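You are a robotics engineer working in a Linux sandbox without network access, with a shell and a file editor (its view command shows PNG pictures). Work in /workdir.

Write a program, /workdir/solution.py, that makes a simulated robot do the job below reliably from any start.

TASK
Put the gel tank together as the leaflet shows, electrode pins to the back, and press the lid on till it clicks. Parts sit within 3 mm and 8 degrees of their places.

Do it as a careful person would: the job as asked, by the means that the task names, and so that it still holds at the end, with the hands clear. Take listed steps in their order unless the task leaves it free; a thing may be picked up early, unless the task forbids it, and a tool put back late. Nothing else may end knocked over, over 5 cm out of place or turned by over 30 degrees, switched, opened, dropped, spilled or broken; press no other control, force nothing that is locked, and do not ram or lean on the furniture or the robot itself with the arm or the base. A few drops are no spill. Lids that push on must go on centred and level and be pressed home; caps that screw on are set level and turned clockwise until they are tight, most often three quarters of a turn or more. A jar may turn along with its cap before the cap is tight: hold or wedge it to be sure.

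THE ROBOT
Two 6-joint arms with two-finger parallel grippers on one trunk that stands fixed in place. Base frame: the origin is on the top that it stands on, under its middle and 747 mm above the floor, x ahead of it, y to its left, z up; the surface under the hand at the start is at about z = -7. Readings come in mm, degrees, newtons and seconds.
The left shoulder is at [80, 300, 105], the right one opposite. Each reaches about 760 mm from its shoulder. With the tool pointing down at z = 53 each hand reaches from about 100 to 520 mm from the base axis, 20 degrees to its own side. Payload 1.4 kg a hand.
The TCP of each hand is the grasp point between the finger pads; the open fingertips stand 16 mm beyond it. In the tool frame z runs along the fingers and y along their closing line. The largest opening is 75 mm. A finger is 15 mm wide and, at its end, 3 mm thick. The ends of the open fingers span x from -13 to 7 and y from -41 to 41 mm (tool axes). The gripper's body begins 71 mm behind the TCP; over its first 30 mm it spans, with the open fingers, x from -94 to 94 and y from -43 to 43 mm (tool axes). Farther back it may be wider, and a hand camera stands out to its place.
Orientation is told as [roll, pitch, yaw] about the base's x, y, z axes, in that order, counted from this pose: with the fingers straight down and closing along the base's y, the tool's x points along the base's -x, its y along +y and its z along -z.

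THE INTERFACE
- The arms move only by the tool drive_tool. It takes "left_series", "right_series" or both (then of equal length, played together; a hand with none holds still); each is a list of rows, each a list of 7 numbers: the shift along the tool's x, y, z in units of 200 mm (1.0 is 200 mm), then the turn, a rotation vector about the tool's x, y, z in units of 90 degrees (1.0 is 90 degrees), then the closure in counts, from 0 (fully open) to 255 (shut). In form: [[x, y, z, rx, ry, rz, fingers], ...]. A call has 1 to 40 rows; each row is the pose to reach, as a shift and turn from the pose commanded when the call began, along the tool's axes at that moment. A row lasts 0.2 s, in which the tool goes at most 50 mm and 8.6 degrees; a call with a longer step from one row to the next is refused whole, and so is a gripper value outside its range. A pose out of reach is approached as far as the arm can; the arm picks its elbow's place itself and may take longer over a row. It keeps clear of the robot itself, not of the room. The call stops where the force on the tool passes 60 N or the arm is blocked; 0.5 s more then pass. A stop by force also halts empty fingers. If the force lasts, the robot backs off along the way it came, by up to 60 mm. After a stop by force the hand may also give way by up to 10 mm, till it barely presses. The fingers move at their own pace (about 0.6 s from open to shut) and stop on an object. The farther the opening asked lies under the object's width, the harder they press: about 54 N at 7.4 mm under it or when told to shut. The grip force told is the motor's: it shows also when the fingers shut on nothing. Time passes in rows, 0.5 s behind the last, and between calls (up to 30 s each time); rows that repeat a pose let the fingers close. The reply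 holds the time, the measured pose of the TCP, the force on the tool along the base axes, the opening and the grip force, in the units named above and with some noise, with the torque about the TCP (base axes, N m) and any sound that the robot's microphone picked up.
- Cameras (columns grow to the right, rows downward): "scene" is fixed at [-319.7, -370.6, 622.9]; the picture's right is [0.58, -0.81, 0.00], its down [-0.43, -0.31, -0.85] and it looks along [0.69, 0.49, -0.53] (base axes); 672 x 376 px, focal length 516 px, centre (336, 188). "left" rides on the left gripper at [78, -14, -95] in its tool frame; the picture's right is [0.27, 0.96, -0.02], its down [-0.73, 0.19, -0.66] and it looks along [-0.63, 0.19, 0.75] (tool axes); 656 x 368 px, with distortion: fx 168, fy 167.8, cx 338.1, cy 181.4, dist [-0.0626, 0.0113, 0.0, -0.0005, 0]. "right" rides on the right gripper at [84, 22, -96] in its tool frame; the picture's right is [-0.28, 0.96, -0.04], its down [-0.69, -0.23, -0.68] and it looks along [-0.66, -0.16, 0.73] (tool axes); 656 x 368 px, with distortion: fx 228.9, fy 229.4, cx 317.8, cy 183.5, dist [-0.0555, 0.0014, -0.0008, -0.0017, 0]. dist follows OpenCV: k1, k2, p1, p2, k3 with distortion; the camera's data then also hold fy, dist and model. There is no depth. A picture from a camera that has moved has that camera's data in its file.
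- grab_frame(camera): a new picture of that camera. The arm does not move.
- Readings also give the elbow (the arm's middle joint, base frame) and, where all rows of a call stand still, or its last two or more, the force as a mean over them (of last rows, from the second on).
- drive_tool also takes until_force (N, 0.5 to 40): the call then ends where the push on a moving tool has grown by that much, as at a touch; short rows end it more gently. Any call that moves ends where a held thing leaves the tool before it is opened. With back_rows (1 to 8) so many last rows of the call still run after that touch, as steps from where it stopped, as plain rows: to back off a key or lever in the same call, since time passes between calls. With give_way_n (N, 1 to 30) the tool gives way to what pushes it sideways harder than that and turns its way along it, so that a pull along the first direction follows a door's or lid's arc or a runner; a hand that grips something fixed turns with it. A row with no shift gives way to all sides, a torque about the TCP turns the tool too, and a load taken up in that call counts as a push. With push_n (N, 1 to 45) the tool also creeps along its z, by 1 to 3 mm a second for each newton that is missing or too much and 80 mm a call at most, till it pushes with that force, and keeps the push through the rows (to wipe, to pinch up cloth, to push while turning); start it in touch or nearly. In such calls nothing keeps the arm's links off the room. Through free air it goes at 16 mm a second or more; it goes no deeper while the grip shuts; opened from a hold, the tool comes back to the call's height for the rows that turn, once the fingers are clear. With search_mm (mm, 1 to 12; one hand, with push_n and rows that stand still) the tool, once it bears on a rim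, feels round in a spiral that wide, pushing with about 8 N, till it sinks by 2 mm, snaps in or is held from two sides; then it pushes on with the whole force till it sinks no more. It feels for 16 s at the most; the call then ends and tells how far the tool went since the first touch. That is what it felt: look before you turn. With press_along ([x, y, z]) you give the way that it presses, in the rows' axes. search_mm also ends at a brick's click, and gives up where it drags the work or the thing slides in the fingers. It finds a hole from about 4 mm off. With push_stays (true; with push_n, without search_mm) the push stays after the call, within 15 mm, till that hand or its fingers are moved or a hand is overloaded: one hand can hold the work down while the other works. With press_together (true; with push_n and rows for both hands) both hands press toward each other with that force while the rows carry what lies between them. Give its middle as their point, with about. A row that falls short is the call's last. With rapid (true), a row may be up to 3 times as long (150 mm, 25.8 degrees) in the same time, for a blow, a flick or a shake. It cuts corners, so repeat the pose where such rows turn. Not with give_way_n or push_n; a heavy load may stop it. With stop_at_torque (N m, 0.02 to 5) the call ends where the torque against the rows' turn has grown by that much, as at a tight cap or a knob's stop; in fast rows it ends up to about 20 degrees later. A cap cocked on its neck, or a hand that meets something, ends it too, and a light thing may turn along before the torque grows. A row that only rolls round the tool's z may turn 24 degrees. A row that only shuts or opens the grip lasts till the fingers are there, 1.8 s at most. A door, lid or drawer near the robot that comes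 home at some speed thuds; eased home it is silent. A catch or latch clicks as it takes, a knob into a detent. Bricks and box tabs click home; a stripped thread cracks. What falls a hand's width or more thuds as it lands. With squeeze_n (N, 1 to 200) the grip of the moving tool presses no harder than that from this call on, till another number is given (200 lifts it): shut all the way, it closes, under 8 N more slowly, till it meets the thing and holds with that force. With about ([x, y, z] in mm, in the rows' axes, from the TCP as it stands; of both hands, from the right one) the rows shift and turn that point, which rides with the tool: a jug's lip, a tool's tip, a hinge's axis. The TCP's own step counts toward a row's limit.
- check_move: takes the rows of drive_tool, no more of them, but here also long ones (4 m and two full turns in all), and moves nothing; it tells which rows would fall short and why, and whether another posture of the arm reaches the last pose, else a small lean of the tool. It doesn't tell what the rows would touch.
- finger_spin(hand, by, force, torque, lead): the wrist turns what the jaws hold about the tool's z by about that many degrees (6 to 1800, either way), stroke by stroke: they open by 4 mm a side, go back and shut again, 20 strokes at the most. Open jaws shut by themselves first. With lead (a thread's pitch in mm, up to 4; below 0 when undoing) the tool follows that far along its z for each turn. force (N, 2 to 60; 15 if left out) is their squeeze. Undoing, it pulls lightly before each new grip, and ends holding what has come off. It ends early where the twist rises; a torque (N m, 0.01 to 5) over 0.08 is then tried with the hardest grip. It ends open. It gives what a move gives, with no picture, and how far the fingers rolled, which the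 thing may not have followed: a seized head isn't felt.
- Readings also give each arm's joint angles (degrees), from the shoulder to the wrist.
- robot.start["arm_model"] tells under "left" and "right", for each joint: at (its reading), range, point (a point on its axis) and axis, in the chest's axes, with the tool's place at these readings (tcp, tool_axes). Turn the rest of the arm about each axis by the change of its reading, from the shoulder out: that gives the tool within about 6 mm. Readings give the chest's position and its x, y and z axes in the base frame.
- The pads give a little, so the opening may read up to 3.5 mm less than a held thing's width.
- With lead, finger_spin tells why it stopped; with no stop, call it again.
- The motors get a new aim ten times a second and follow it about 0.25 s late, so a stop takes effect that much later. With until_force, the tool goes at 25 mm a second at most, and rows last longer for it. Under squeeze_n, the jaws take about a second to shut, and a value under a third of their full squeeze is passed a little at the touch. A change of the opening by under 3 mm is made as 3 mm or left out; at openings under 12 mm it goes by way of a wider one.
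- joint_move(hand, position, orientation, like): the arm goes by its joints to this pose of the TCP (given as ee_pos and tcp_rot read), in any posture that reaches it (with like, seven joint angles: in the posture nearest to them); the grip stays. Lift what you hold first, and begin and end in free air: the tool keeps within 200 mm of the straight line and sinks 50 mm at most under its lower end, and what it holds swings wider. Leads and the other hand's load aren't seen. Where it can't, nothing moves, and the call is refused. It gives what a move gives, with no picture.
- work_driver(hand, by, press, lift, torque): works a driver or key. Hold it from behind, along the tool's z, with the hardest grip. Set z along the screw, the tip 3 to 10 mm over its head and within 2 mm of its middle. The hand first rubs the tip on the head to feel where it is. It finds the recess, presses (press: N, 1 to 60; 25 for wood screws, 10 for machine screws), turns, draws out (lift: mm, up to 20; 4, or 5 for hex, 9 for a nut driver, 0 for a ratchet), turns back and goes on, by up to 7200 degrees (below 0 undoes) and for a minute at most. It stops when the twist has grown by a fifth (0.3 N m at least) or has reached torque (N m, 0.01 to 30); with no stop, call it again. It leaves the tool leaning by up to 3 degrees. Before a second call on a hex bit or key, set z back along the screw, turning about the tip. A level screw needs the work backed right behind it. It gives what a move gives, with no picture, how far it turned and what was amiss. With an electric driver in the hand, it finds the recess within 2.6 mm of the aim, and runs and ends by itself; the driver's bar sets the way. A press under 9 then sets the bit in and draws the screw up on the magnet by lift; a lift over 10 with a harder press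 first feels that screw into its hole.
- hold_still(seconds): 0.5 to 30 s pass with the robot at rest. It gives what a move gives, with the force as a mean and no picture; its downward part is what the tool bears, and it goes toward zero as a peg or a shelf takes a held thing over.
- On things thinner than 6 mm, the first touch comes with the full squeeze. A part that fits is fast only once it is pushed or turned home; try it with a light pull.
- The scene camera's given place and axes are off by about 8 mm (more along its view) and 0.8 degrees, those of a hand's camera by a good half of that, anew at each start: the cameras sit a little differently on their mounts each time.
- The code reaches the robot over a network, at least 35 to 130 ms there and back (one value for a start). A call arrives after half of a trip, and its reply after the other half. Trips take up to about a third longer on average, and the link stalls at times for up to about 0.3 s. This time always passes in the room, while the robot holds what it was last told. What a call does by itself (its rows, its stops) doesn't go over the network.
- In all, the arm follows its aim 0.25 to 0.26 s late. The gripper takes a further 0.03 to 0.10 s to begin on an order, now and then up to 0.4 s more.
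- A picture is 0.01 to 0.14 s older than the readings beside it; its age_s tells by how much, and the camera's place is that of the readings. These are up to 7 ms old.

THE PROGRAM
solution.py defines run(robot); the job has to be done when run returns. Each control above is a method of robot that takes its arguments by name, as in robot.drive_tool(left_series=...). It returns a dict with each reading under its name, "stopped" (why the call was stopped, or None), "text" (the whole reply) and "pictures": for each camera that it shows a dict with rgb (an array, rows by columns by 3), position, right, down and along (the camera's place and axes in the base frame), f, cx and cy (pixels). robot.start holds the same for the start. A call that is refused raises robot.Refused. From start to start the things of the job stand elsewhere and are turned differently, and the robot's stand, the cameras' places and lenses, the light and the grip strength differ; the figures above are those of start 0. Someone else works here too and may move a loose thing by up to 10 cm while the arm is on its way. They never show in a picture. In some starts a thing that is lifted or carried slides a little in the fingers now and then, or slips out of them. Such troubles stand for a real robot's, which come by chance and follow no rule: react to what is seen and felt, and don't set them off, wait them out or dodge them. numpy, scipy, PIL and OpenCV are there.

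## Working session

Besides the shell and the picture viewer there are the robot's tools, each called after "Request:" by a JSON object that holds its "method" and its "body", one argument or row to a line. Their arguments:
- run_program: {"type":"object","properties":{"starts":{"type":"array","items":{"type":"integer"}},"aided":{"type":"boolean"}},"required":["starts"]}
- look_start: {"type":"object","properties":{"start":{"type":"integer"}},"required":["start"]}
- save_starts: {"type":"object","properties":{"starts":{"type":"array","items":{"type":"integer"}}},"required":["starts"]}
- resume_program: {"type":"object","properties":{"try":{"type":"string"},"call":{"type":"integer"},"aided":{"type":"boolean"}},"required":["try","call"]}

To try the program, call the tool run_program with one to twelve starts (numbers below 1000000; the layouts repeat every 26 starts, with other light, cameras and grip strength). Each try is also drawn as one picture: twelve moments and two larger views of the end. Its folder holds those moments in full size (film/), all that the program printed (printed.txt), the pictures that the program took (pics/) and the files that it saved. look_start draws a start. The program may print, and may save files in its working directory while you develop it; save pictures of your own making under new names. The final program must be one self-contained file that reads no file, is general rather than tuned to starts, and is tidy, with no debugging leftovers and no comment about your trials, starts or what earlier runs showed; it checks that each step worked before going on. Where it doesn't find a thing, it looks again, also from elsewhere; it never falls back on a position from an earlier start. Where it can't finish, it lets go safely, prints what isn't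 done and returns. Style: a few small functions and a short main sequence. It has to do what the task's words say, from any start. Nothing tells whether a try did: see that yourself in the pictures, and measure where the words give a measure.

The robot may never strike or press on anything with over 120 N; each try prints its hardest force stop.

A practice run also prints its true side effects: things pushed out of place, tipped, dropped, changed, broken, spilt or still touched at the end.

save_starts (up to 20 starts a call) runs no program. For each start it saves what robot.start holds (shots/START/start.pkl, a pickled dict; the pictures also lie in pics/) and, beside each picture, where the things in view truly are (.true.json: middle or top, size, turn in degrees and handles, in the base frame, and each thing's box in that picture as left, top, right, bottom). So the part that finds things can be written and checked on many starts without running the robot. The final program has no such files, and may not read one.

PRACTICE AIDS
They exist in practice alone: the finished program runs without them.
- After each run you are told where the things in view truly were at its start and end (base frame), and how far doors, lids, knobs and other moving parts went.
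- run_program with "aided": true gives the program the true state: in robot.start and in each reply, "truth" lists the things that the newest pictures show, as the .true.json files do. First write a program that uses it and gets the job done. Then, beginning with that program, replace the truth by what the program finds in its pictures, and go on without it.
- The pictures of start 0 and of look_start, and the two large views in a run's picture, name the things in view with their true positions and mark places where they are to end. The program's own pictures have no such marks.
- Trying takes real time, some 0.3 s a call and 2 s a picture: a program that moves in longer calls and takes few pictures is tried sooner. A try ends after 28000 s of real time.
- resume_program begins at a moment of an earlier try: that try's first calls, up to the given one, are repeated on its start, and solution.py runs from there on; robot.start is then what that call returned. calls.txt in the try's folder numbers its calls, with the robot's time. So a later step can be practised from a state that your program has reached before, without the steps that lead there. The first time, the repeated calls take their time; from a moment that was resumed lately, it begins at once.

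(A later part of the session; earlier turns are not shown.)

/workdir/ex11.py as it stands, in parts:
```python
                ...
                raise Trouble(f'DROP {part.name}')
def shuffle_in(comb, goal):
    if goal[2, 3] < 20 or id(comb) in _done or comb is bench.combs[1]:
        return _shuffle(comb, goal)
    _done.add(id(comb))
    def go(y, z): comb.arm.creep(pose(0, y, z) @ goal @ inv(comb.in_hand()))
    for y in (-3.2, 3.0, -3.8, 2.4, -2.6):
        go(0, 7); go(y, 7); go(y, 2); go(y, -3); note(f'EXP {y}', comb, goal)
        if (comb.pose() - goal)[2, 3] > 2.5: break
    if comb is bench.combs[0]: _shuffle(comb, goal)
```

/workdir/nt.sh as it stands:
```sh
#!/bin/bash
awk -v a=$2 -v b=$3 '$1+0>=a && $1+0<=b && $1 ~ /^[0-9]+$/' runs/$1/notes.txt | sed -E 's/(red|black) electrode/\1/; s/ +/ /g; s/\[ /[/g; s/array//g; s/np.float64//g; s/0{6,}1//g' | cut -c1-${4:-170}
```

Request:
{"method": "run_program", "body": {
  "starts": [8,115,17,25,110,114],
  "aided": true
}}

```text
start 8: the program crashed; ended at 819 s after 456 calls; force stops 0; side effects: geltank orange is still touched; picture: runs/031_start8/film.png
truly, at the start (base frame, mm): black electrode middle [416.0, -259.0, 43.0], turned 83.0 degrees; red electrode middle [292.0, 88.0, 43.0], turned 72.0 degrees; gel casting tray middle [538.0, 234.0, 20.0], turned -150.0 degrees; casting gate middle [279.0, -190.0, 23.0], turned 84.0 degrees; casting gate middle [279.0, -244.0, 27.0], turned 83.0 degrees; yellow gel comb middle [358.0, 192.0, 28.0], turned -97.0 degrees; green gel comb middle [354.0, 160.0, 28.0], turned -97.0 degrees; orange gel comb middle [361.0, 223.0, 28.0], turned 83.0 degrees; gel tank lid middle [327.0, -344.0, 23.0], turned 174.0 degrees; teal lab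 t-shirt middle [485.0, 413.0, 43.0], its own corners (two of the hem, then the upper outer ends) [[482.0, 319.0, 3.0], [467.0, 426.0, 1.0], [604.0, 318.0, 11.0], [418.0, 352.0, 1.0]], the middle of its top edge [529.0, 519.0, 4.0], 12% lying open; gel tank middle [357.0, -67.0, 40.0], turned -97.0 degrees; gel tank kit board middle [357.0, -67.0, 16.0], turned -97.0 degrees; gel tank leaflet middle [625.0, -102.0, 132.0], turned -98.0 degrees
truly, at the end (base frame, mm): black electrode middle [367.0, 19.0, 51.0], turned -97.0 degrees; red electrode middle [346.0, -155.0, 51.0], turned -96.0 degrees; gel casting tray middle [357.0, -68.0, 44.0], turned 83.0 degrees; casting gate middle [363.0, -19.0, 52.0], turned 83.0 degrees; casting gate middle [352.0, -117.0, 52.0], turned -97.0 degrees; yellow gel comb middle [358.0, 191.0, 28.0], turned -97.0 degrees; green gel comb middle [354.0, 160.0, 28.0], turned -97.0 degrees; orange gel comb middle [354.0, -93.0, 53.0], turned 84.0 degrees; gel tank lid middle [328.0, -344.0, 23.0], turned 174.0 degrees; gel tank middle [357.0, -68.0, 40.0], turned -97.0 degrees; gel tank kit board middle [357.0, -68.0, 16.0], turned -97.0 degrees; gel tank leaflet middle [625.0, -102.0, 132.0], turned -98.0 degrees
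Trying again: DROP gate.
real 1142 cpu 221
Traceback (most recent call last):
  File "solution.py", line 1546, in run
    try: _run(REC)
         ~~~~^^^^^
  File "solution.py", line 1486, in run
    fit(bench, part, seat)
    ~~~^^^^^^^^^^^^^^^^^^^
  File "solution.py", line 1412, in fit
    shuffle_in(part, goal)
    ~~~~~~~~~~^^^^^^^^^^^^
  File "solution.py", line 1510, in shuffle_in
    if goal[2, 3] < 20 or id(comb) in _done or comb is bench.combs[1]:
                                                       ^^^^^
NameError: name 'bench' is not defined. Did you mean: 'Bench'?

start 115: the program crashed; ended at 1067 s after 548 calls; force stops 0; side effects: geltank orange is still touched; picture: runs/031_start115/film.png
truly, at the start (base frame, mm): black electrode middle [260.0, 132.0, 38.0], turned -90.0 degrees; red electrode middle [421.0, -190.0, 38.0], turned 91.0 degrees; gel casting tray middle [455.0, 283.0, 15.0], turned -156.0 degrees; casting gate middle [298.0, -156.0, 19.0], turned -90.0 degrees; casting gate middle [287.0, -208.0, 23.0], turned 91.0 degrees; yellow gel comb middle [310.0, 220.0, 23.0], turned -89.0 degrees; green gel comb middle [310.0, 250.0, 23.0], turned -89.0 degrees; orange gel comb middle [311.0, 189.0, 23.0], turned -89.0 degrees; gel tank lid middle [398.0, -381.0, 16.0], turned -27.0 degrees; teal lab t-shirt middle [408.0, 464.0, 39.0], its own corners (two of the hem, then the upper outer ends) [[417.0, 370.0, -1.0], [389.0, 474.0, -3.0], [538.0, 384.0, 8.0], [349.0, 394.0, -3.0]], the middle of its top edge [439.0, 574.0, 0.0], 12% lying open; gel tank middle [340.0, -29.0, 35.0], turned -89.0 degrees; gel tank kit board middle [340.0, -29.0, 11.0], turned -89.0 degrees; gel tank leaflet middle [605.0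, -41.0, 128.0], turned -88.0 degrees
truly, at the end (base frame, mm): black electrode middle [340.0, 56.0, 46.0], turned -89.0 degrees; red electrode middle [342.0, -114.0, 46.0], turned -89.0 degrees; gel casting tray middle [341.0, -28.0, 39.0], turned 91.0 degrees; casting gate middle [340.0, 19.0, 47.0], turned -89.0 degrees; casting gate middle [341.0, -76.0, 47.0], turned 90.0 degrees; yellow gel comb middle [311.0, 220.0, 23.0], turned -89.0 degrees; green gel comb middle [310.0, 251.0, 23.0], turned -89.0 degrees; orange gel comb middle [341.0, -52.0, 48.0], turned -89.0 degrees; gel tank lid middle [398.0, -381.0, 16.0], turned -27.0 degrees; gel tank middle [341.0, -29.0, 35.0], turned -89.0 degrees; gel tank kit board middle [341.0, -29.0, 11.0], turned -89.0 degrees; gel tank leaflet middle [605.0, -41.0, 128.0], turned -88.0 degrees
Trying again: the gate is not where it was.
Trying again: the gate is not where it was.
Trying again: DROP gate.
Trying again: the gate did not go in.
Trying again: no grip brings the gate to its place.
real 1632 cpu 349
Traceback (most recent call last):
  File "solution.py", line 1546, in run
    try: _run(REC)
         ~~~~^^^^^
  File "solution.py", line 1486, in run
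    fit(bench, part, seat)
    ~~~^^^^^^^^^^^^^^^^^^^
  File "solution.py", line 1412, in fit
    shuffle_in(part, goal)
    ~~~~~~~~~~^^^^^^^^^^^^
  File "solution.py", line 1510, in shuffle_in
    if goal[2, 3] < 20 or id(comb) in _done or comb is bench.combs[1]:
                                                       ^^^^^
NameError: name 'bench' is not defined. Did you mean: 'Bench'?

start 17: the program crashed; ended at 574 s after 329 calls; force stops 0; side effects: geltank orange is still touched; picture: runs/031_start17/film.png
truly, at the start (base frame, mm): black electrode middle [446.0, -165.0, 40.0], turned 91.0 degrees; red electrode middle [275.0, 184.0, 40.0], turned 106.0 degrees; gel casting tray middle [464.0, 283.0, 17.0], turned -30.0 degrees; casting gate middle [309.0, -149.0, 24.0], turned 91.0 degrees; casting gate middle [296.0, -209.0, 20.0], turned 86.0 degrees; yellow gel comb middle [334.0, 221.0, 25.0], turned 91.0 degrees; green gel comb middle [333.0, 283.0, 25.0], turned 91.0 degrees; orange gel comb middle [334.0, 252.0, 25.0], turned 91.0 degrees; gel tank lid middle [365.0, -297.0, 20.0], turned -4.0 degrees; teal lab t-shirt middle [432.0, 491.0, 41.0], its own corners (two of the hem, then the upper outer ends) [[441.0, 398.0, 0.0], [413.0, 502.0, -2.0], [562.0, 412.0, 9.0], [373.0, 422.0, -2.0]], the middle of its top edge [463.0, 602.0, 1.0], 12% lying open; gel tank middle [364.0, -1.0, 36.0], turned -89.0 degrees; gel tank kit board middle [364.0, -1.0, 13.0], turned -89.0 degrees; gel tank leaflet middle [629.0, -59.0, 130.0], turned -89.0 degrees
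truly, at the end (base frame, mm): black electrode middle [363.0, 85.0, 48.0], turned -89.0 degrees; red electrode middle [365.0, -88.0, 48.0], turned -90.0 degrees; gel casting tray middle [364.0, -1.0, 41.0], turned -90.0 degrees; casting gate middle [365.0, -50.0, 49.0], turned 90.0 degrees; casting gate middle [364.0, 47.0, 49.0], turned -89.0 degrees; yellow gel comb middle [334.0, 221.0, 25.0], turned 91.0 degrees; green gel comb middle [333.0, 283.0, 25.0], turned 91.0 degrees; orange gel comb middle [363.0, -26.0, 53.0], turned 91.0 degrees; gel tank lid middle [365.0, -297.0, 20.0], turned -4.0 degrees; gel tank middle [364.0, -1.0, 36.0], turned -89.0 degrees; gel tank kit board middle [364.0, -1.0, 13.0], turned -89.0 degrees; gel tank leaflet middle [629.0, -59.0, 130.0], turned -89.0 degrees
real 698 cpu 74
Traceback (most recent call last):
  File "solution.py", line 1546, in run
    try: _run(REC)
         ~~~~^^^^^
  File "solution.py", line 1486, in run
    fit(bench, part, seat)
    ~~~^^^^^^^^^^^^^^^^^^^
  File "solution.py", line 1412, in fit
    shuffle_in(part, goal)
    ~~~~~~~~~~^^^^^^^^^^^^
  File "solution.py", line 1510, in shuffle_in
    if goal[2, 3] < 20 or id(comb) in _done or comb is bench.combs[1]:
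                                                       ^^^^^
NameError: name 'bench' is not defined. Did you mean: 'Bench'?

start 25: the program crashed; ended at 627 s after 367 calls; force stops 0; side effects: geltank orange is still touched; picture: runs/031_start25/film.png
truly, at the start (base frame, mm): black electrode middle [458.0, -162.0, 37.0], turned 95.0 degrees; red electrode middle [289.0, 155.0, 37.0], turned 87.0 degrees; gel casting tray middle [451.0, 302.0, 13.0], turned 116.0 degrees; casting gate middle [305.0, -112.0, 17.0], turned 78.0 degrees; casting gate middle [325.0, -164.0, 21.0], turned 92.0 degrees; yellow gel comb middle [335.0, 277.0, 22.0], turned 92.0 degrees; green gel comb middle [333.0, 308.0, 22.0], turned 92.0 degrees; orange gel comb middle [336.0, 245.0, 22.0], turned 92.0 degrees; gel tank lid middle [372.0, -264.0, 17.0], turned -178.0 degrees; teal lab t-shirt middle [425.0, 516.0, 37.0], its own corners (two of the hem, then the upper outer ends) [[437.0, 423.0, -3.0], [406.0, 526.0, -5.0], [557.0, 442.0, 5.0], [369.0, 445.0, -6.0]], the middle of its top edge [452.0, 628.0, -2.0], 12% lying open; gel tank middle [374.0, 22.0, 33.0], turned -88.0 degrees; gel tank kit board middle [374.0, 22.0, 9.0], turned -88.0 degrees; gel tank leaflet middle [644.0, 34.0, 126.0], turned -88.0 degrees
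truly, at the end (base frame, mm): black electrode middle [370.0, 109.0, 45.0], turned -88.0 degrees; red electrode middle [378.0, -65.0, 45.0], turned -88.0 degrees; gel casting tray middle [374.0, 22.0, 38.0], turned 92.0 degrees; casting gate middle [373.0, 72.0, 46.0], turned 93.0 degrees; casting gate middle [376.0, -27.0, 46.0], turned 92.0 degrees; yellow gel comb middle [335.0, 277.0, 22.0], turned 92.0 degrees; green gel comb middle [333.0, 308.0, 22.0], turned 92.0 degrees; orange gel comb middle [376.0, -3.0, 47.0], turned 93.0 degrees; gel tank lid middle [372.0, -264.0, 17.0], turned -178.0 degrees; gel tank middle [374.0, 22.0, 33.0], turned -88.0 degrees; gel tank kit board middle [374.0, 22.0, 9.0], turned -88.0 degrees; gel tank leaflet middle [644.0, 34.0, 126.0], turned -88.0 degrees
real 746 cpu 80
Traceback (most recent call last):
  File "solution.py", line 1546, in run
    try: _run(REC)
         ~~~~^^^^^
  File "solution.py", line 1486, in run
    fit(bench, part, seat)
    ~~~^^^^^^^^^^^^^^^^^^^
  File "solution.py", line 1412, in fit
    shuffle_in(part, goal)
    ~~~~~~~~~~^^^^^^^^^^^^
  File "solution.py", line 1510, in shuffle_in
    if goal[2, 3] < 20 or id(comb) in _done or comb is bench.combs[1]:
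                                                       ^^^^^
NameError: name 'bench' is not defined. Did you mean: 'Bench'?

start 110: the program crashed; ended at 679 s after 388 calls; force stops 0; side effects: geltank orange is still touched; picture: runs/031_start110/film.png
truly, at the start (base frame, mm): black electrode middle [277.0, 153.0, 40.0], turned -95.0 degrees; red electrode middle [423.0, -215.0, 40.0], turned -92.0 degrees; gel casting tray middle [444.0, 199.0, 15.0], turned 70.0 degrees; casting gate middle [281.0, -226.0, 23.0], turned 88.0 degrees; yellow gel comb middle [328.0, 192.0, 24.0], turned 88.0 degrees; green gel comb middle [331.0, 256.0, 24.0], turned 88.0 degrees; orange gel comb middle [330.0, 224.0, 24.0], turned 88.0 degrees; gel tank lid middle [365.0, -409.0, 16.0], turned -130.0 degrees; teal lab t-shirt middle [441.0, 448.0, 39.0], its own corners (two of the hem, then the upper outer ends) [[445.0, 354.0, -2.0], [423.0, 459.0, -4.0], [566.0, 362.0, 7.0], [378.0, 382.0, -4.0]], the middle of its top edge [478.0, 557.0, -1.0], 12% lying open; gel tank middle [348.0, -40.0, 36.0], turned -92.0 degrees; gel tank kit board middle [348.0, -40.0, 12.0], turned -92.0 degrees; gel tank leaflet middle [619.0, -53.0, 128.0], turned -94.0 degrees
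truly, at the end (base frame, mm): black electrode middle [351.0, 49.0, 48.0], turned -93.0 degrees; red electrode middle [344.0, -130.0, 48.0], turned -92.0 degrees; gel casting tray middle [347.0, -40.0, 41.0], turned -92.0 degrees; casting gate middle [345.0, -91.0, 49.0], turned 88.0 degrees; casting gate middle [350.0, 11.0, 49.0], turned -92.0 degrees; yellow gel comb middle [328.0, 192.0, 24.0], turned 88.0 degrees; green gel comb middle [331.0, 256.0, 24.0], turned 88.0 degrees; orange gel comb middle [346.0, -65.0, 49.0], turned 88.0 degrees; gel tank lid middle [365.0, -409.0, 16.0], turned -130.0 degrees; gel tank middle [348.0, -40.0, 36.0], turned -92.0 degrees; gel tank kit board middle [348.0, -40.0, 12.0], turned -92.0 degrees; gel tank leaflet middle [619.0, -53.0, 128.0], turned -94.0 degrees; vacuum manifold kit board middle [203.0, -34.0, -229.0], turned -92.0 degrees
Trying again: DROP gate.
real 888 cpu 158
Traceback (most recent call last):
  File "solution.py", line 1546, in run
    try: _run(REC)
         ~~~~^^^^^
  File "solution.py", line 1486, in run
    fit(bench, part, seat)
    ~~~^^^^^^^^^^^^^^^^^^^
  File "solution.py", line 1412, in fit
    shuffle_in(part, goal)
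    ~~~~~~~~~~^^^^^^^^^^^^
  File "solution.py", line 1510, in shuffle_in
    if goal[2, 3] < 20 or id(comb) in _done or comb is bench.combs[1]:
                                                       ^^^^^
NameError: name 'bench' is not defined. Did you mean: 'Bench'?

start 114: the program crashed; ended at 729 s after 401 calls; force stops 0; side effects: geltank orange is still touched; picture: runs/031_start114/film.png
truly, at the start (base frame, mm): black electrode middle [264.0, 115.0, 38.0], turned 88.0 degrees; red electrode middle [468.0, -182.0, 38.0], turned 97.0 degrees; gel casting tray middle [463.0, 280.0, 14.0], turned 143.0 degrees; casting gate middle [325.0, -181.0, 22.0], turned 97.0 degrees; casting gate middle [329.0, -216.0, 22.0], turned 97.0 degrees; yellow gel comb middle [300.0, 268.0, 22.0], turned 97.0 degrees; green gel comb middle [304.0, 236.0, 22.0], turned 97.0 degrees; orange gel comb middle [308.0, 204.0, 22.0], turned 97.0 degrees; gel tank lid middle [396.0, -339.0, 17.0], turned -5.0 degrees; teal lab t-shirt middle [378.0, 475.0, 37.0], its own corners (two of the hem, then the upper outer ends) [[397.0, 383.0, -3.0], [358.0, 483.0, -5.0], [515.0, 410.0, 5.0], [327.0, 399.0, -6.0]], the middle of its top edge [396.0, 588.0, -2.0], 12% lying open; gel tank middle [365.0, -22.0, 34.0], turned -83.0 degrees; gel tank kit board middle [365.0, -22.0, 10.0], turned -83.0 degrees; gel tank leaflet middle [633.0, 10.0, 126.0], turned -83.0 degrees
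truly, at the end (base frame, mm): black electrode middle [354.0, 67.0, 46.0], turned -83.0 degrees; red electrode middle [376.0, -112.0, 46.0], turned -83.0 degrees; gel casting tray middle [365.0, -22.0, 39.0], turned 96.0 degrees; casting gate middle [370.0, -72.0, 47.0], turned 96.0 degrees; casting gate middle [359.0, 28.0, 47.0], turned -84.0 degrees; yellow gel comb middle [300.0, 268.0, 22.0], turned 97.0 degrees; green gel comb middle [304.0, 236.0, 22.0], turned 97.0 degrees; orange gel comb middle [366.0, -47.0, 52.0], turned 96.0 degrees; gel tank lid middle [396.0, -339.0, 17.0], turned -5.0 degrees; gel tank middle [365.0, -22.0, 34.0], turned -83.0 degrees; gel tank kit board middle [365.0, -22.0, 10.0], turned -83.0 degrees; gel tank leaflet middle [633.0, 10.0, 126.0], turned -83.0 degrees
Trying again: DROP gate.
real 988 cpu 171
Traceback (most recent call last):
  File "solution.py", line 1546, in run
    try: _run(REC)
         ~~~~^^^^^
  File "solution.py", line 1486, in run
    fit(bench, part, seat)
    ~~~^^^^^^^^^^^^^^^^^^^
  File "solution.py", line 1412, in fit
    shuffle_in(part, goal)
    ~~~~~~~~~~^^^^^^^^^^^^
  File "solution.py", line 1510, in shuffle_in
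    if goal[2, 3] < 20 or id(comb) in _done or comb is bench.combs[1]:
                                                       ^^^^^
NameError: name 'bench' is not defined. Did you mean: 'Bench'?
```

```bash
cd /workdir && sed -i 's/^def shuffle_in(comb, goal):$/def shuffle_in(comb, goal):\n    bench = comb.arm.bench/' ex11.py; grep -E "gate|pregrip|inspect|stuck" runs/031_start115/notes.txt | awk '$1>150' | sed -E 's/ +/ /g; s/\[ /[/g; s/array//g; s/ F \[[^]]*\]//' | cut -c1-150 | grep -v " down " | head -75
```

```text
170 inspect 0.62 [0.4 0.1 -0.3 0.1 0.2 0.1]
170 plan [('right', 6, 30, ([-51.6, 0.2]))] gate sc 0 at [137.3 -47.7 0.5 0.1 0.1 -0.2] op 74.7
172 sight gate sc 0.63 at [138.4 -47.7 0.5 0.3 -1.4 -1.3] op 74.7
176 sight gate sc 0.53 at [138.2 -47.7 0.4 0.3 -1.4 -1.2] op 13.0
178 pregrip [0.4 -1.6 -0.6 0.2 0.1 -0.0]
179 sight gate sc 0.42 at [138.2 -47.6 0.3 0.4 -1.3 -1.2] op 13.0
181 shifted 5 0.44 0.64 gate sc 0.42 at [135.2 -47.8 0.4 0.4 0.4 -1.1] op 4.7 hand [0.0 0.0 0.0 0.0 0.0 0.0]
181 sight gate sc 0.64 at [137.7 -46.3 2.2 1.7 0.1 -5.9] op 4.7 hand [-1.4 -1.4 -1.1 2.7 -1.3 4.1]
184 sight gate sc 0.55 at [138.3 -46.6 96.1 1.4 0.2 -6.1] op 4.7 hand [-1.9 -1.7 -0.5 2.4 -1.4 4.5]
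186 sight gate sc 0.58 at [-48.4 0.3 97.7 -0.1 0.2 0.1] op 4.7 hand [-1.9 -1.8 -0.4 2.3 -1.4 4.6]
188 sight gate sc 0.41 at [-51.2 -0.2 62.8 -0.2 0.3 0.1] op 4.7 hand [-2.1 -1.8 -0.1 2.4 -1.3 4.6]
190 sight gate sc 0.36 at [-52.7 -0.2 56.4 -0.2 0.0 0.5] op 4.7 hand [-2.5 -1.9 0.5 2.3 -1.0 4.6]
190 TROUBLE the gate is not where it was gate sc 0.36 at [-52.7 -0.2 56.4 -0.2 0.0 0.5] op 4.7 hand [-2.5 -1.9 0.5 2.3 -1.0 4.6]
196 sight gate sc 0.58 at [-52.7 -0.1 95.8 -0.3 0.0 0.5] op 4.7 hand [-2.5 -1.9 0.6 2.2 -1.0 4.7]
198 sight gate sc 0.41 at [-52.2 -0.3 60.4 -0.4 0.3 0.3] op 4.7 hand [-2.7 -2.0 1.0 2.2 -0.8 4.7]
200 sight gate sc 0.37 at [-50.5 0.2 56.9 -0.2 -0.0 0.2] op 4.7 hand [-2.8 -2.0 1.2 2.2 -0.7 4.7]
200 TROUBLE the gate is not where it was gate sc 0.37 at [-50.5 0.2 56.9 -0.2 -0.0 0.2] op 4.7 hand [-2.8 -2.0 1.2 2.2 -0.7 4.7]
225 sighting gate 0.59 room -0.2 [154.5 -60.5 10.2 4.1 2.6 4.6]
225 sighting gate 0.53 room -2.3 [138.5 -63.2 14.4 4.1 31.5 5.7]
225 sighting gate 0.45 room -3.0 [167.6 -49.8 13.0 6.0 -21.4 3.5]
225 sighting gate 0.58 room -0.6 [152.3 -60.6 10.1 3.9 6.5 4.7]
225 sighting gate 0.48 room -2.7 [150.7 -50.0 11.0 4.7 7.5 4.8]
225 sighting gate 0.55 room -2.3 [148.2 -62.8 10.7 2.9 13.5 5.0]
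225 sighting gate 0.49 room -2.6 [147.6 -51.8 11.4 -19.9 5.5 -174.0]
225 sighting gate 0.58 room -2.4 [148.3 -60.5 10.8 -20.3 6.3 -173.9]
225 refound gate sc 0.37 at [148.3 -60.5 10.8 -20.3 6.3 -173.9] op 74.7
225 plan [('right', 6, 10, ([-51.6, 0.2]))] gate sc 0.37 at [148.3 -60.5 10.8 -20.3 6.3 -173.9] op 74.7
227 sight gate sc 0.52 at [148.2 -60.4 10.9 -20.1 6.3 -173.9] op 74.7
231 sight gate sc 0.53 at [148.5 -60.4 10.9 -19.6 6.4 -174.2] op 24.5
233 pregrip [0.8 0.2 0.0 -0.0 0.3 -0.2]
234 shifted 6.0 0.40 0.57 gate sc 0.53 at [148.5 -60.4 10.9 -19.6 6.4 -174.2] op 24.5
234 sight gate sc 0.57 at [154.5 -59.4 10.5 -3.3 8.3 -175.3] op 24.5
236 sight gate sc 0.64 at [154.9 -59.4 10.5 -0.5 8.5 -175.0] op 4.7 hand [0.0 -0.1 -0.0 0.0 -0.1 0.1]
239 sight gate sc 0.64 at [156.0 -61.7 97.3 0.2 7.5 -175.3] op 4.7 hand [0.2 -0.1 0.1 0.3 0.2 0.2]
244 TROUBLE DROP gate gate sc 0.64 at [254.0 94.4 54.2 22.9 13.2 -118.1] op 0.0 hand [0.2 -0.1 0.1 0.3 0.2 0.2]
256 sighting gate 0.67 room -0.9 [248.1 87.7 2.4 45.8 -79.5 46.3]
256 sighting gate 0.65 room -1.6 [248.1 87.7 1.7 45.2 -77.8 46.7]
256 sighting gate 0.61 room -2.1 [248.2 87.5 1.2 44.2 -76.6 46.8]
256 sighting gate 0.71 room -0.8 [247.9 87.9 2.3 45.9 -79.7 46.5]
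256 sighting gate 0.49 room -3.9 [224.8 48.6 -3.3 -37.2 67.2 51.6]
256 sighting gate 0.67 room -0.7 [248.2 87.5 2.4 45.6 -79.6 46.4]
256 refound gate sc 0.64 at [247.9 87.9 2.3 45.9 -79.7 46.5] op 74.4
256 plan [('right', 64, 90, ([255.5, 48.4])), ('right', 64, 54, ([160.8, -60.0])), ('right', 6, 10, ([-51.6, 0.2]))] gate sc 0.64 at [247.9 87.9 2.3 4
258 sight gate sc 0.76 at [248.1 87.6 2.4 45.5 -79.5 46.5] op 74.4
262 sight gate sc 0.77 at [248.1 87.6 2.6 45.5 -79.8 46.5] op 70.4
264 pregrip [0.4 -0.3 -1.3 -0.1 -0.1 -0.1]
265 sight gate sc 0.72 at [248.0 87.6 3.0 45.5 -80.3 46.5] op 70.4
267 sight gate sc 0.77 at [248.2 87.3 3.6 46.3 -81.2 46.2] op 58.0 hand [-0.2 0.0 -0.1 0.2 -1.1 -0.2]
270 sight gate sc 0.59 at [248.2 86.7 96.8 45.8 -81.2 46.6] op 58.0 hand [-0.2 -0.1 -0.0 0.3 -1.2 -0.1]
272 sight gate sc 0.67 at [257.1 49.6 101.1 110.2 -30.0 109.9] op 58.0 hand [-0.3 -0.0 0.2 0.3 -1.4 -0.1]
274 sight gate sc 0.54 at [256.1 49.8 36.7 110.8 -30.4 109.9] op 58.0 hand [-0.1 -0.1 0.3 0.4 -1.6 -0.0]
276 sight gate sc 0.54 at [254.3 48.4 30.2 110.6 -29.5 110.2] op 58.0 hand [-0.1 -0.1 0.4 0.4 -1.6 -0.0]
287 sight gate sc 0.67 at [255.0 47.8 3.0 110.2 -29.6 110.7] op 75.0
293 inspect 0.66 [-0.2 0.8 -0.2 0.2 0.8 0.8]
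293 placed gate sc 0.67 at [-0.2 1.5 -0.3 0.2 0.9 0.9] op 75.0
293 plan [('right', 64, 54, ([160.8, -60.0])), ('right', 6, 10, ([-51.6, 0.2]))] gate sc 0.67 at [254.5 47.2 2.8 109.6 -30.1 111.9] op 75.0
295 sight gate sc 0.83 at [254.4 47.4 2.9 109.9 -30.3 111.2] op 75.0
299 sight gate sc 0.62 at [254.4 47.3 3.1 110.4 -30.5 110.8] op 71.0
301 pregrip [-0.8 0.9 -0.2 -0.4 0.1 0.1]
302 sight gate sc 0.59 at [254.3 47.4 3.1 110.6 -30.5 110.7] op 71.0
304 sight gate sc 0.6 at [254.2 46.9 3.4 111.0 -30.0 109.9] op 58.0 hand [0.2 -0.3 -0.1 0.3 -0.4 -0.2]
307 sight gate sc 0.75 at [253.7 46.2 98.8 110.8 -29.5 109.6] op 58.0 hand [-0.1 -0.3 -0.1 0.4 -0.4 -0.1]
309 sight gate sc 0.79 at [163.8 -57.0 98.2 0.3 -12.9 -0.2] op 58.0 hand [-0.5 -0.1 -0.6 0.3 0.3 -0.1]
311 sight gate sc 0.84 at [160.9 -59.1 37.3 0.6 -12.7 -0.1] op 58.0 hand [-0.6 -0.0 -0.8 0.2 0.7 -0.1]
313 sight gate sc 0.82 at [160.5 -59.7 31.3 -0.2 -13.0 -0.1] op 58.0 hand [-0.7 -0.0 -0.9 0.2 0.9 -0.1]
317 stuck 9 (0, 0)
319 sight gate sc 0.81 at [160.8 -59.8 18.4 0.1 -12.9 -0.1] op 58.0 hand [-0.7 0.0 -0.9 0.2 1.0 -0.2]
322 stuck 9 (0, 0)
324 sight gate sc 0.83 at [160.8 -59.8 18.8 -0.1 -12.8 0.2] op 58.0 hand [-0.8 0.0 -0.9 0.1 1.0 -0.2]
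326 sight gate sc 0.82 at [160.2 -59.7 18.7 -0.1 -13.1 0.4] op 58.0 hand [-0.8 0.0 -0.9 0.1 1.1 -0.2]
328 sight gate sc 0.83 at [160.6 -59.7 18.8 -0.3 -12.9 0.1] op 58.0 hand [-0.8 0.1 -0.8 0.1 1.1 -0.2]
330 sight gate sc 0.84 at [160.9 -59.7 19.1 -0.3 -12.9 -0.0] op 58.0 hand [-0.9 0.1 -0.8 0.1 1.1 -0.2]
333 stuck 8 (0, 2)
335 sight gate sc 0.82 at [161.1 -59.6 17.9 0.6 -13.0 -0.0] op 58.3 hand [-0.9 0.1 -0.8 0.1 1.2 -0.3]
337 sight gate sc 0.85 at [161.4 -59.4 18.6 0.5 -13.1 -0.3] op 58.0 hand [-0.9 0.1 -0.8 0.0 1.2 -0.3]
```

```bash
cd /workdir && for s in 8 17 25 110 114; do echo == $s; grep -E "plan|inspect|stuck|TROUBLE|refound" runs/031_start$s/notes.txt | sed -E 's/ +/ /g; s/\[ /[/g; s/array//g; s/ op .*//; s/ sc .* at / /' | cut -c1-160; done
```

```text
== 8
 60 plan [('right', 11, 0, ([92.0, 0.0]))] red electrode [-153.7 -86.2 0.1 -0.0 -0.1 168.8]
103 inspect 0.63 [-0.1 0.0 -0.6 -0.3 0.2 -0.1]
103 plan [('right', 56, 10, ([-92.0, 0.0]))] black electrode [192.1 84.7 -0.4 0.9 -0.1 179.6]
146 inspect 0.60 [0.4 0.0 -0.0 0.0 -0.5 -0.2]
146 plan [('left', 11, 10, ([-92.0, 0.0]))] black electrode [-89.8 -110.1 -0.4 0.1 0.3 -29.2]
169 stuck 20 (0, 0)
193 inspect 0.50 [0.2 -0.2 -0.6 -0.6 -0.1 0.7]
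193 plan [('left', 56, 15, ([0.0, 0.0]))] tray [-335.8 153.2 0.1 0.1 -0.4 126.4]
234 inspect 0.70 [0.5 -0.2 -0.6 0.2 -0.1 -0.2]
234 plan [('right', 6, 20, ([-51.7, -0.3]))] gate [137.8 -66.1 0.2 -0.1 -0.3 0.7]
277 inspect 0.54 [-0.4 -0.8 0.5 -1.8 0.5 -0.1]
277 plan [('right', 6, 0, ([52.2, 0.5]))] gate [193.3 -59.9 3.9 -0.1 -0.6 0.1]
296 TROUBLE DROP gate gate [-19.3 -111.9 56.5 9.5 20.3 -49.0]
308 refound gate [-31.1 -100.9 2.5 96.7 -44.3 98.5]
308 plan [('right', 34, 90, ([-106.2, -105.7])), ('right', 64, 54, ([196.8, -60.0])), ('right', 6, 20, ([52.2, 0.5]))] gate [-31.1 -100.9 2.5 96.7 -44.3 98.5]
348 inspect 0.72 [-0.3 0.2 -0.4 -0.1 1.5 0.8]
348 plan [('right', 64, 54, ([196.8, -60.0])), ('right', 6, 20, ([52.2, 0.5]))] gate [-106.2 -104.7 2.5 117.5 -15.9 121.0]
388 inspect 0.64 [-0.6 -0.4 -0.8 -0.3 1.5 -0.0]
388 plan [('right', 6, 20, ([52.2, 0.5]))] gate [190.9 -59.6 4.4 0.0 3.7 0.0]
431 inspect 0.57 [-0.9 -0.3 -0.0 -0.0 1.3 -0.1]
431 plan [('left', 6, 20, ([25.7, 0.4]))] comb [-302.7 -30.2 5.7 -0.0 0.0 0.0]
== 17
 60 plan [('left', 11, 0, ([30.0, -110.0])), ('right', 11, 0, ([92.0, 0.0]))] red electrode [-198.6 -92.7 -0.3 -0.7 0.9 -164.4]
 97 inspect 0.76 [-0.2 -0.2 0.3 0.3 0.2 -0.5]
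 97 plan [('right', 11, 5, ([92.0, 0.0]))] red electrode [-30.5 -109.8 0.1 0.1 -0.1 29.6]
136 inspect 0.67 [-0.8 -0.1 -0.7 -0.1 0.9 0.2]
136 plan [('right', 56, 15, ([-92.0, 0.0]))] black electrode [174.3 85.1 -0.4 -1.3 -0.2 -179.8]
179 inspect 0.59 [0.1 -0.2 -0.4 -0.3 -0.1 0.5]
179 plan [('left', 56, 5, ([0.0, 0.0]))] tray [-302.0 109.9 0.6 0.8 0.3 59.5]
218 inspect 0.71 [0.1 -0.2 -0.4 0.2 0.2 0.1]
218 plan [('right', 64, 10, ([-51.6, -0.1]))] gate [220.4 -75.3 0.1 0.0 -0.3 -4.4]
262 inspect 0.61 [-0.6 -0.5 -0.3 -0.4 0.6 0.8]
262 plan [('right', 6, 5, ([52.8, 0.1]))] gate [157.3 -60.0 3.8 0.7 -0.5 -179.9]
302 inspect 0.66 [0.7 0.1 0.3 0.3 -1.7 0.2]
302 plan [('left', 6, 10, ([26.5, -0.3]))] comb [-269.7 -30.4 5.9 -0.1 0.2 -0.1]
== 25
 62 plan [('left', 11, 0, ([30.0, -110.0])), ('right', 11, 10, ([92.0, 0.0]))] red electrode [-144.4 -83.8 0.5 -0.1 0.1 174.2]
102 inspect 0.71 [-0.3 0.3 0.6 0.2 0.5 -0.6]
102 plan [('right', 11, 10, ([92.0, 0.0]))] red electrode [31.6 -108.6 0.5 0.1 0.2 29.8]
142 inspect 0.61 [-0.3 -0.0 -0.5 -0.3 0.4 -0.7]
142 plan [('right', 11, 10, ([30.0, -110.0])), ('left', 11, 0, ([-92.0, 0.0]))] black electrode [196.7 80.6 -0.1 -0.4 0.1 -177.5]
184 inspect 0.72 [0.6 0.7 0.4 0.2 -0.9 0.7]
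184 plan [('left', 11, 0, ([-92.0, 0.0]))] black electrode [30.8 -111.1 0.2 -0.5 0.3 -150.0]
223 inspect 0.54 [0.1 -0.2 -0.5 -0.3 0.6 1.3]
223 plan [('left', 56, 5, ([0.0, 0.0]))] tray [-291.4 94.0 0.4 0.6 0.3 23.5]
259 inspect 0.64 [-0.1 -0.4 -0.3 0.6 -0.1 0.0]
259 plan [('left', 64, 15, ([-51.3, 0.2]))] gate [138.5 -78.9 0.4 0.2 -0.4 -14.9]
296 inspect 0.64 [0.1 0.3 0.5 0.6 -0.1 0.1]
296 plan [('right', 6, 10, ([51.4, 0.4]))] gate [192.7 -60.1 4.5 0.0 0.7 0.1]
336 inspect 0.68 [-0.1 0.3 -0.0 -0.0 -0.0 0.1]
336 plan [('left', 6, 10, ([25.2, 0.4]))] comb [-236.8 -30.0 5.7 -0.1 0.4 -0.1]
== 110
 62 plan [('right', 11, 5, ([92.0, 0.0]))] red electrode [174.2 85.3 -0.3 0.2 1.3 0.2]
102 inspect 0.62 [-0.3 -0.0 -0.7 -0.3 -0.2 -0.0]
102 plan [('left', 11, 5, ([-92.0, 0.0]))] black electrode [-195.2 -80.5 -0.3 0.4 -0.0 -2.6]
139 inspect 0.60 [-0.7 0.0 -0.6 -0.2 0.7 0.6]
139 plan [('left', 56, 10, ([0.0, 0.0]))] tray [-249.0 89.1 0.3 -0.4 -1.1 162.7]
180 inspect 0.71 [0.7 -0.1 -0.2 0.5 -0.1 0.2]
180 plan [('right', 6, 10, ([-51.4, 0.1]))] gate [193.0 -60.1 4.6 -0.0 0.3 -0.0]
199 TROUBLE DROP gate gate [264.0 -52.9 55.6 -16.8 15.4 93.8]
211 refound gate [264.0 -51.2 1.2 -70.6 64.8 75.3]
211 plan [('right', 34, 90, ([195.5, 48.4])), ('right', 64, 54, ([196.8, -60.0])), ('right', 6, 10, ([-51.4, 0.1]))] gate [264.0 -51.2 1.2 -70.6 64.8 75.3]
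248 inspect 0.76 [0.5 -0.4 -0.0 -0.0 -1.4 0.6]
248 plan [('right', 64, 54, ([196.8, -60.0])), ('right', 6, 10, ([-51.4, 0.1]))] gate [198.0 50.9 2.3 35.6 83.4 -35.6]
285 inspect 0.66 [0.2 0.1 -0.4 -0.3 0.2 -0.1]
285 plan [('right', 6, 10, ([-51.4, 0.1]))] gate [193.5 -60.2 4.5 1.0 0.4 -179.8]
323 inspect 0.62 [0.2 0.0 0.1 0.1 0.6 0.8]
323 plan [('right', 6, 5, ([52.6, 0.5]))] gate [157.7 -60.1 4.0 -0.3 -1.1 0.6]
361 inspect 0.69 [-0.7 -0.0 0.0 0.1 1.0 0.1]
361 plan [('left', 6, 15, ([26.2, 0.1]))] comb [-269.7 -30.1 5.8 -0.1 0.2 0.1]
== 114
 60 plan [('right', 56, 0, ([92.0, 0.0]))] red electrode [175.5 85.1 -0.5 0.2 0.1 -179.5]
100 inspect 0.54 [-0.4 -0.5 -0.9 -0.4 0.1 -0.3]
100 plan [('right', 11, 10, ([-92.0, 0.0]))] black electrode [-152.0 -86.2 -0.2 0.0 0.1 170.5]
139 inspect 0.54 [-0.1 0.3 -0.6 -0.4 0.6 0.2]
139 plan [('left', 56, 10, ([0.0, 0.0]))] tray [-295.6 138.7 0.2 1.2 0.2 46.1]
177 inspect 0.61 [0.5 0.1 -0.8 -0.1 -0.2 -0.0]
177 plan [('right', 6, 10, ([-51.5, 0.5]))] gate [193.4 -60.0 4.5 0.0 -0.6 -0.0]
196 TROUBLE DROP gate gate [44.9 -107.7 55.0 11.2 19.9 -59.1]
208 refound gate [40.8 -99.5 2.8 90.4 -52.8 89.9]
208 plan [('right', 64, 81, ([73.2, 110.0])), ('right', 64, 54, ([196.8, -60.0])), ('right', 64, 10, ([-51.5, 0.5]))] gate [40.8 -99.5 2.8 90.4 -52.8 89.9]
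251 inspect 0.66 [-0.8 0.4 -0.3 0.5 1.1 0.6]
251 plan [('right', 64, 54, ([196.8, -60.0])), ('right', 64, 10, ([-51.5, 0.5]))] gate [72.6 110.8 2.2 -125.4 0.2 -127.9]
292 inspect 0.58 [-0.4 0.1 -0.5 -0.1 -1.2 0.3]
292 plan [('right', 64, 10, ([-51.5, 0.5]))] gate [193.7 -60.6 4.6 -0.4 -1.4 0.6]
336 inspect 0.62 [1.6 0.2 -0.5 0.3 -0.3 0.6]
336 plan [('right', 6, 5, ([51.3, 0.1]))] gate [157.5 -59.6 4.0 0.7 -0.8 0.1]
376 inspect 0.59 [-0.8 -0.1 -0.0 -0.5 1.5 0.1]
376 plan [('left', 6, 15, ([25.5, -0.2]))] comb [-237.0 -29.8 5.4 0.0 0.7 -0.1]
```

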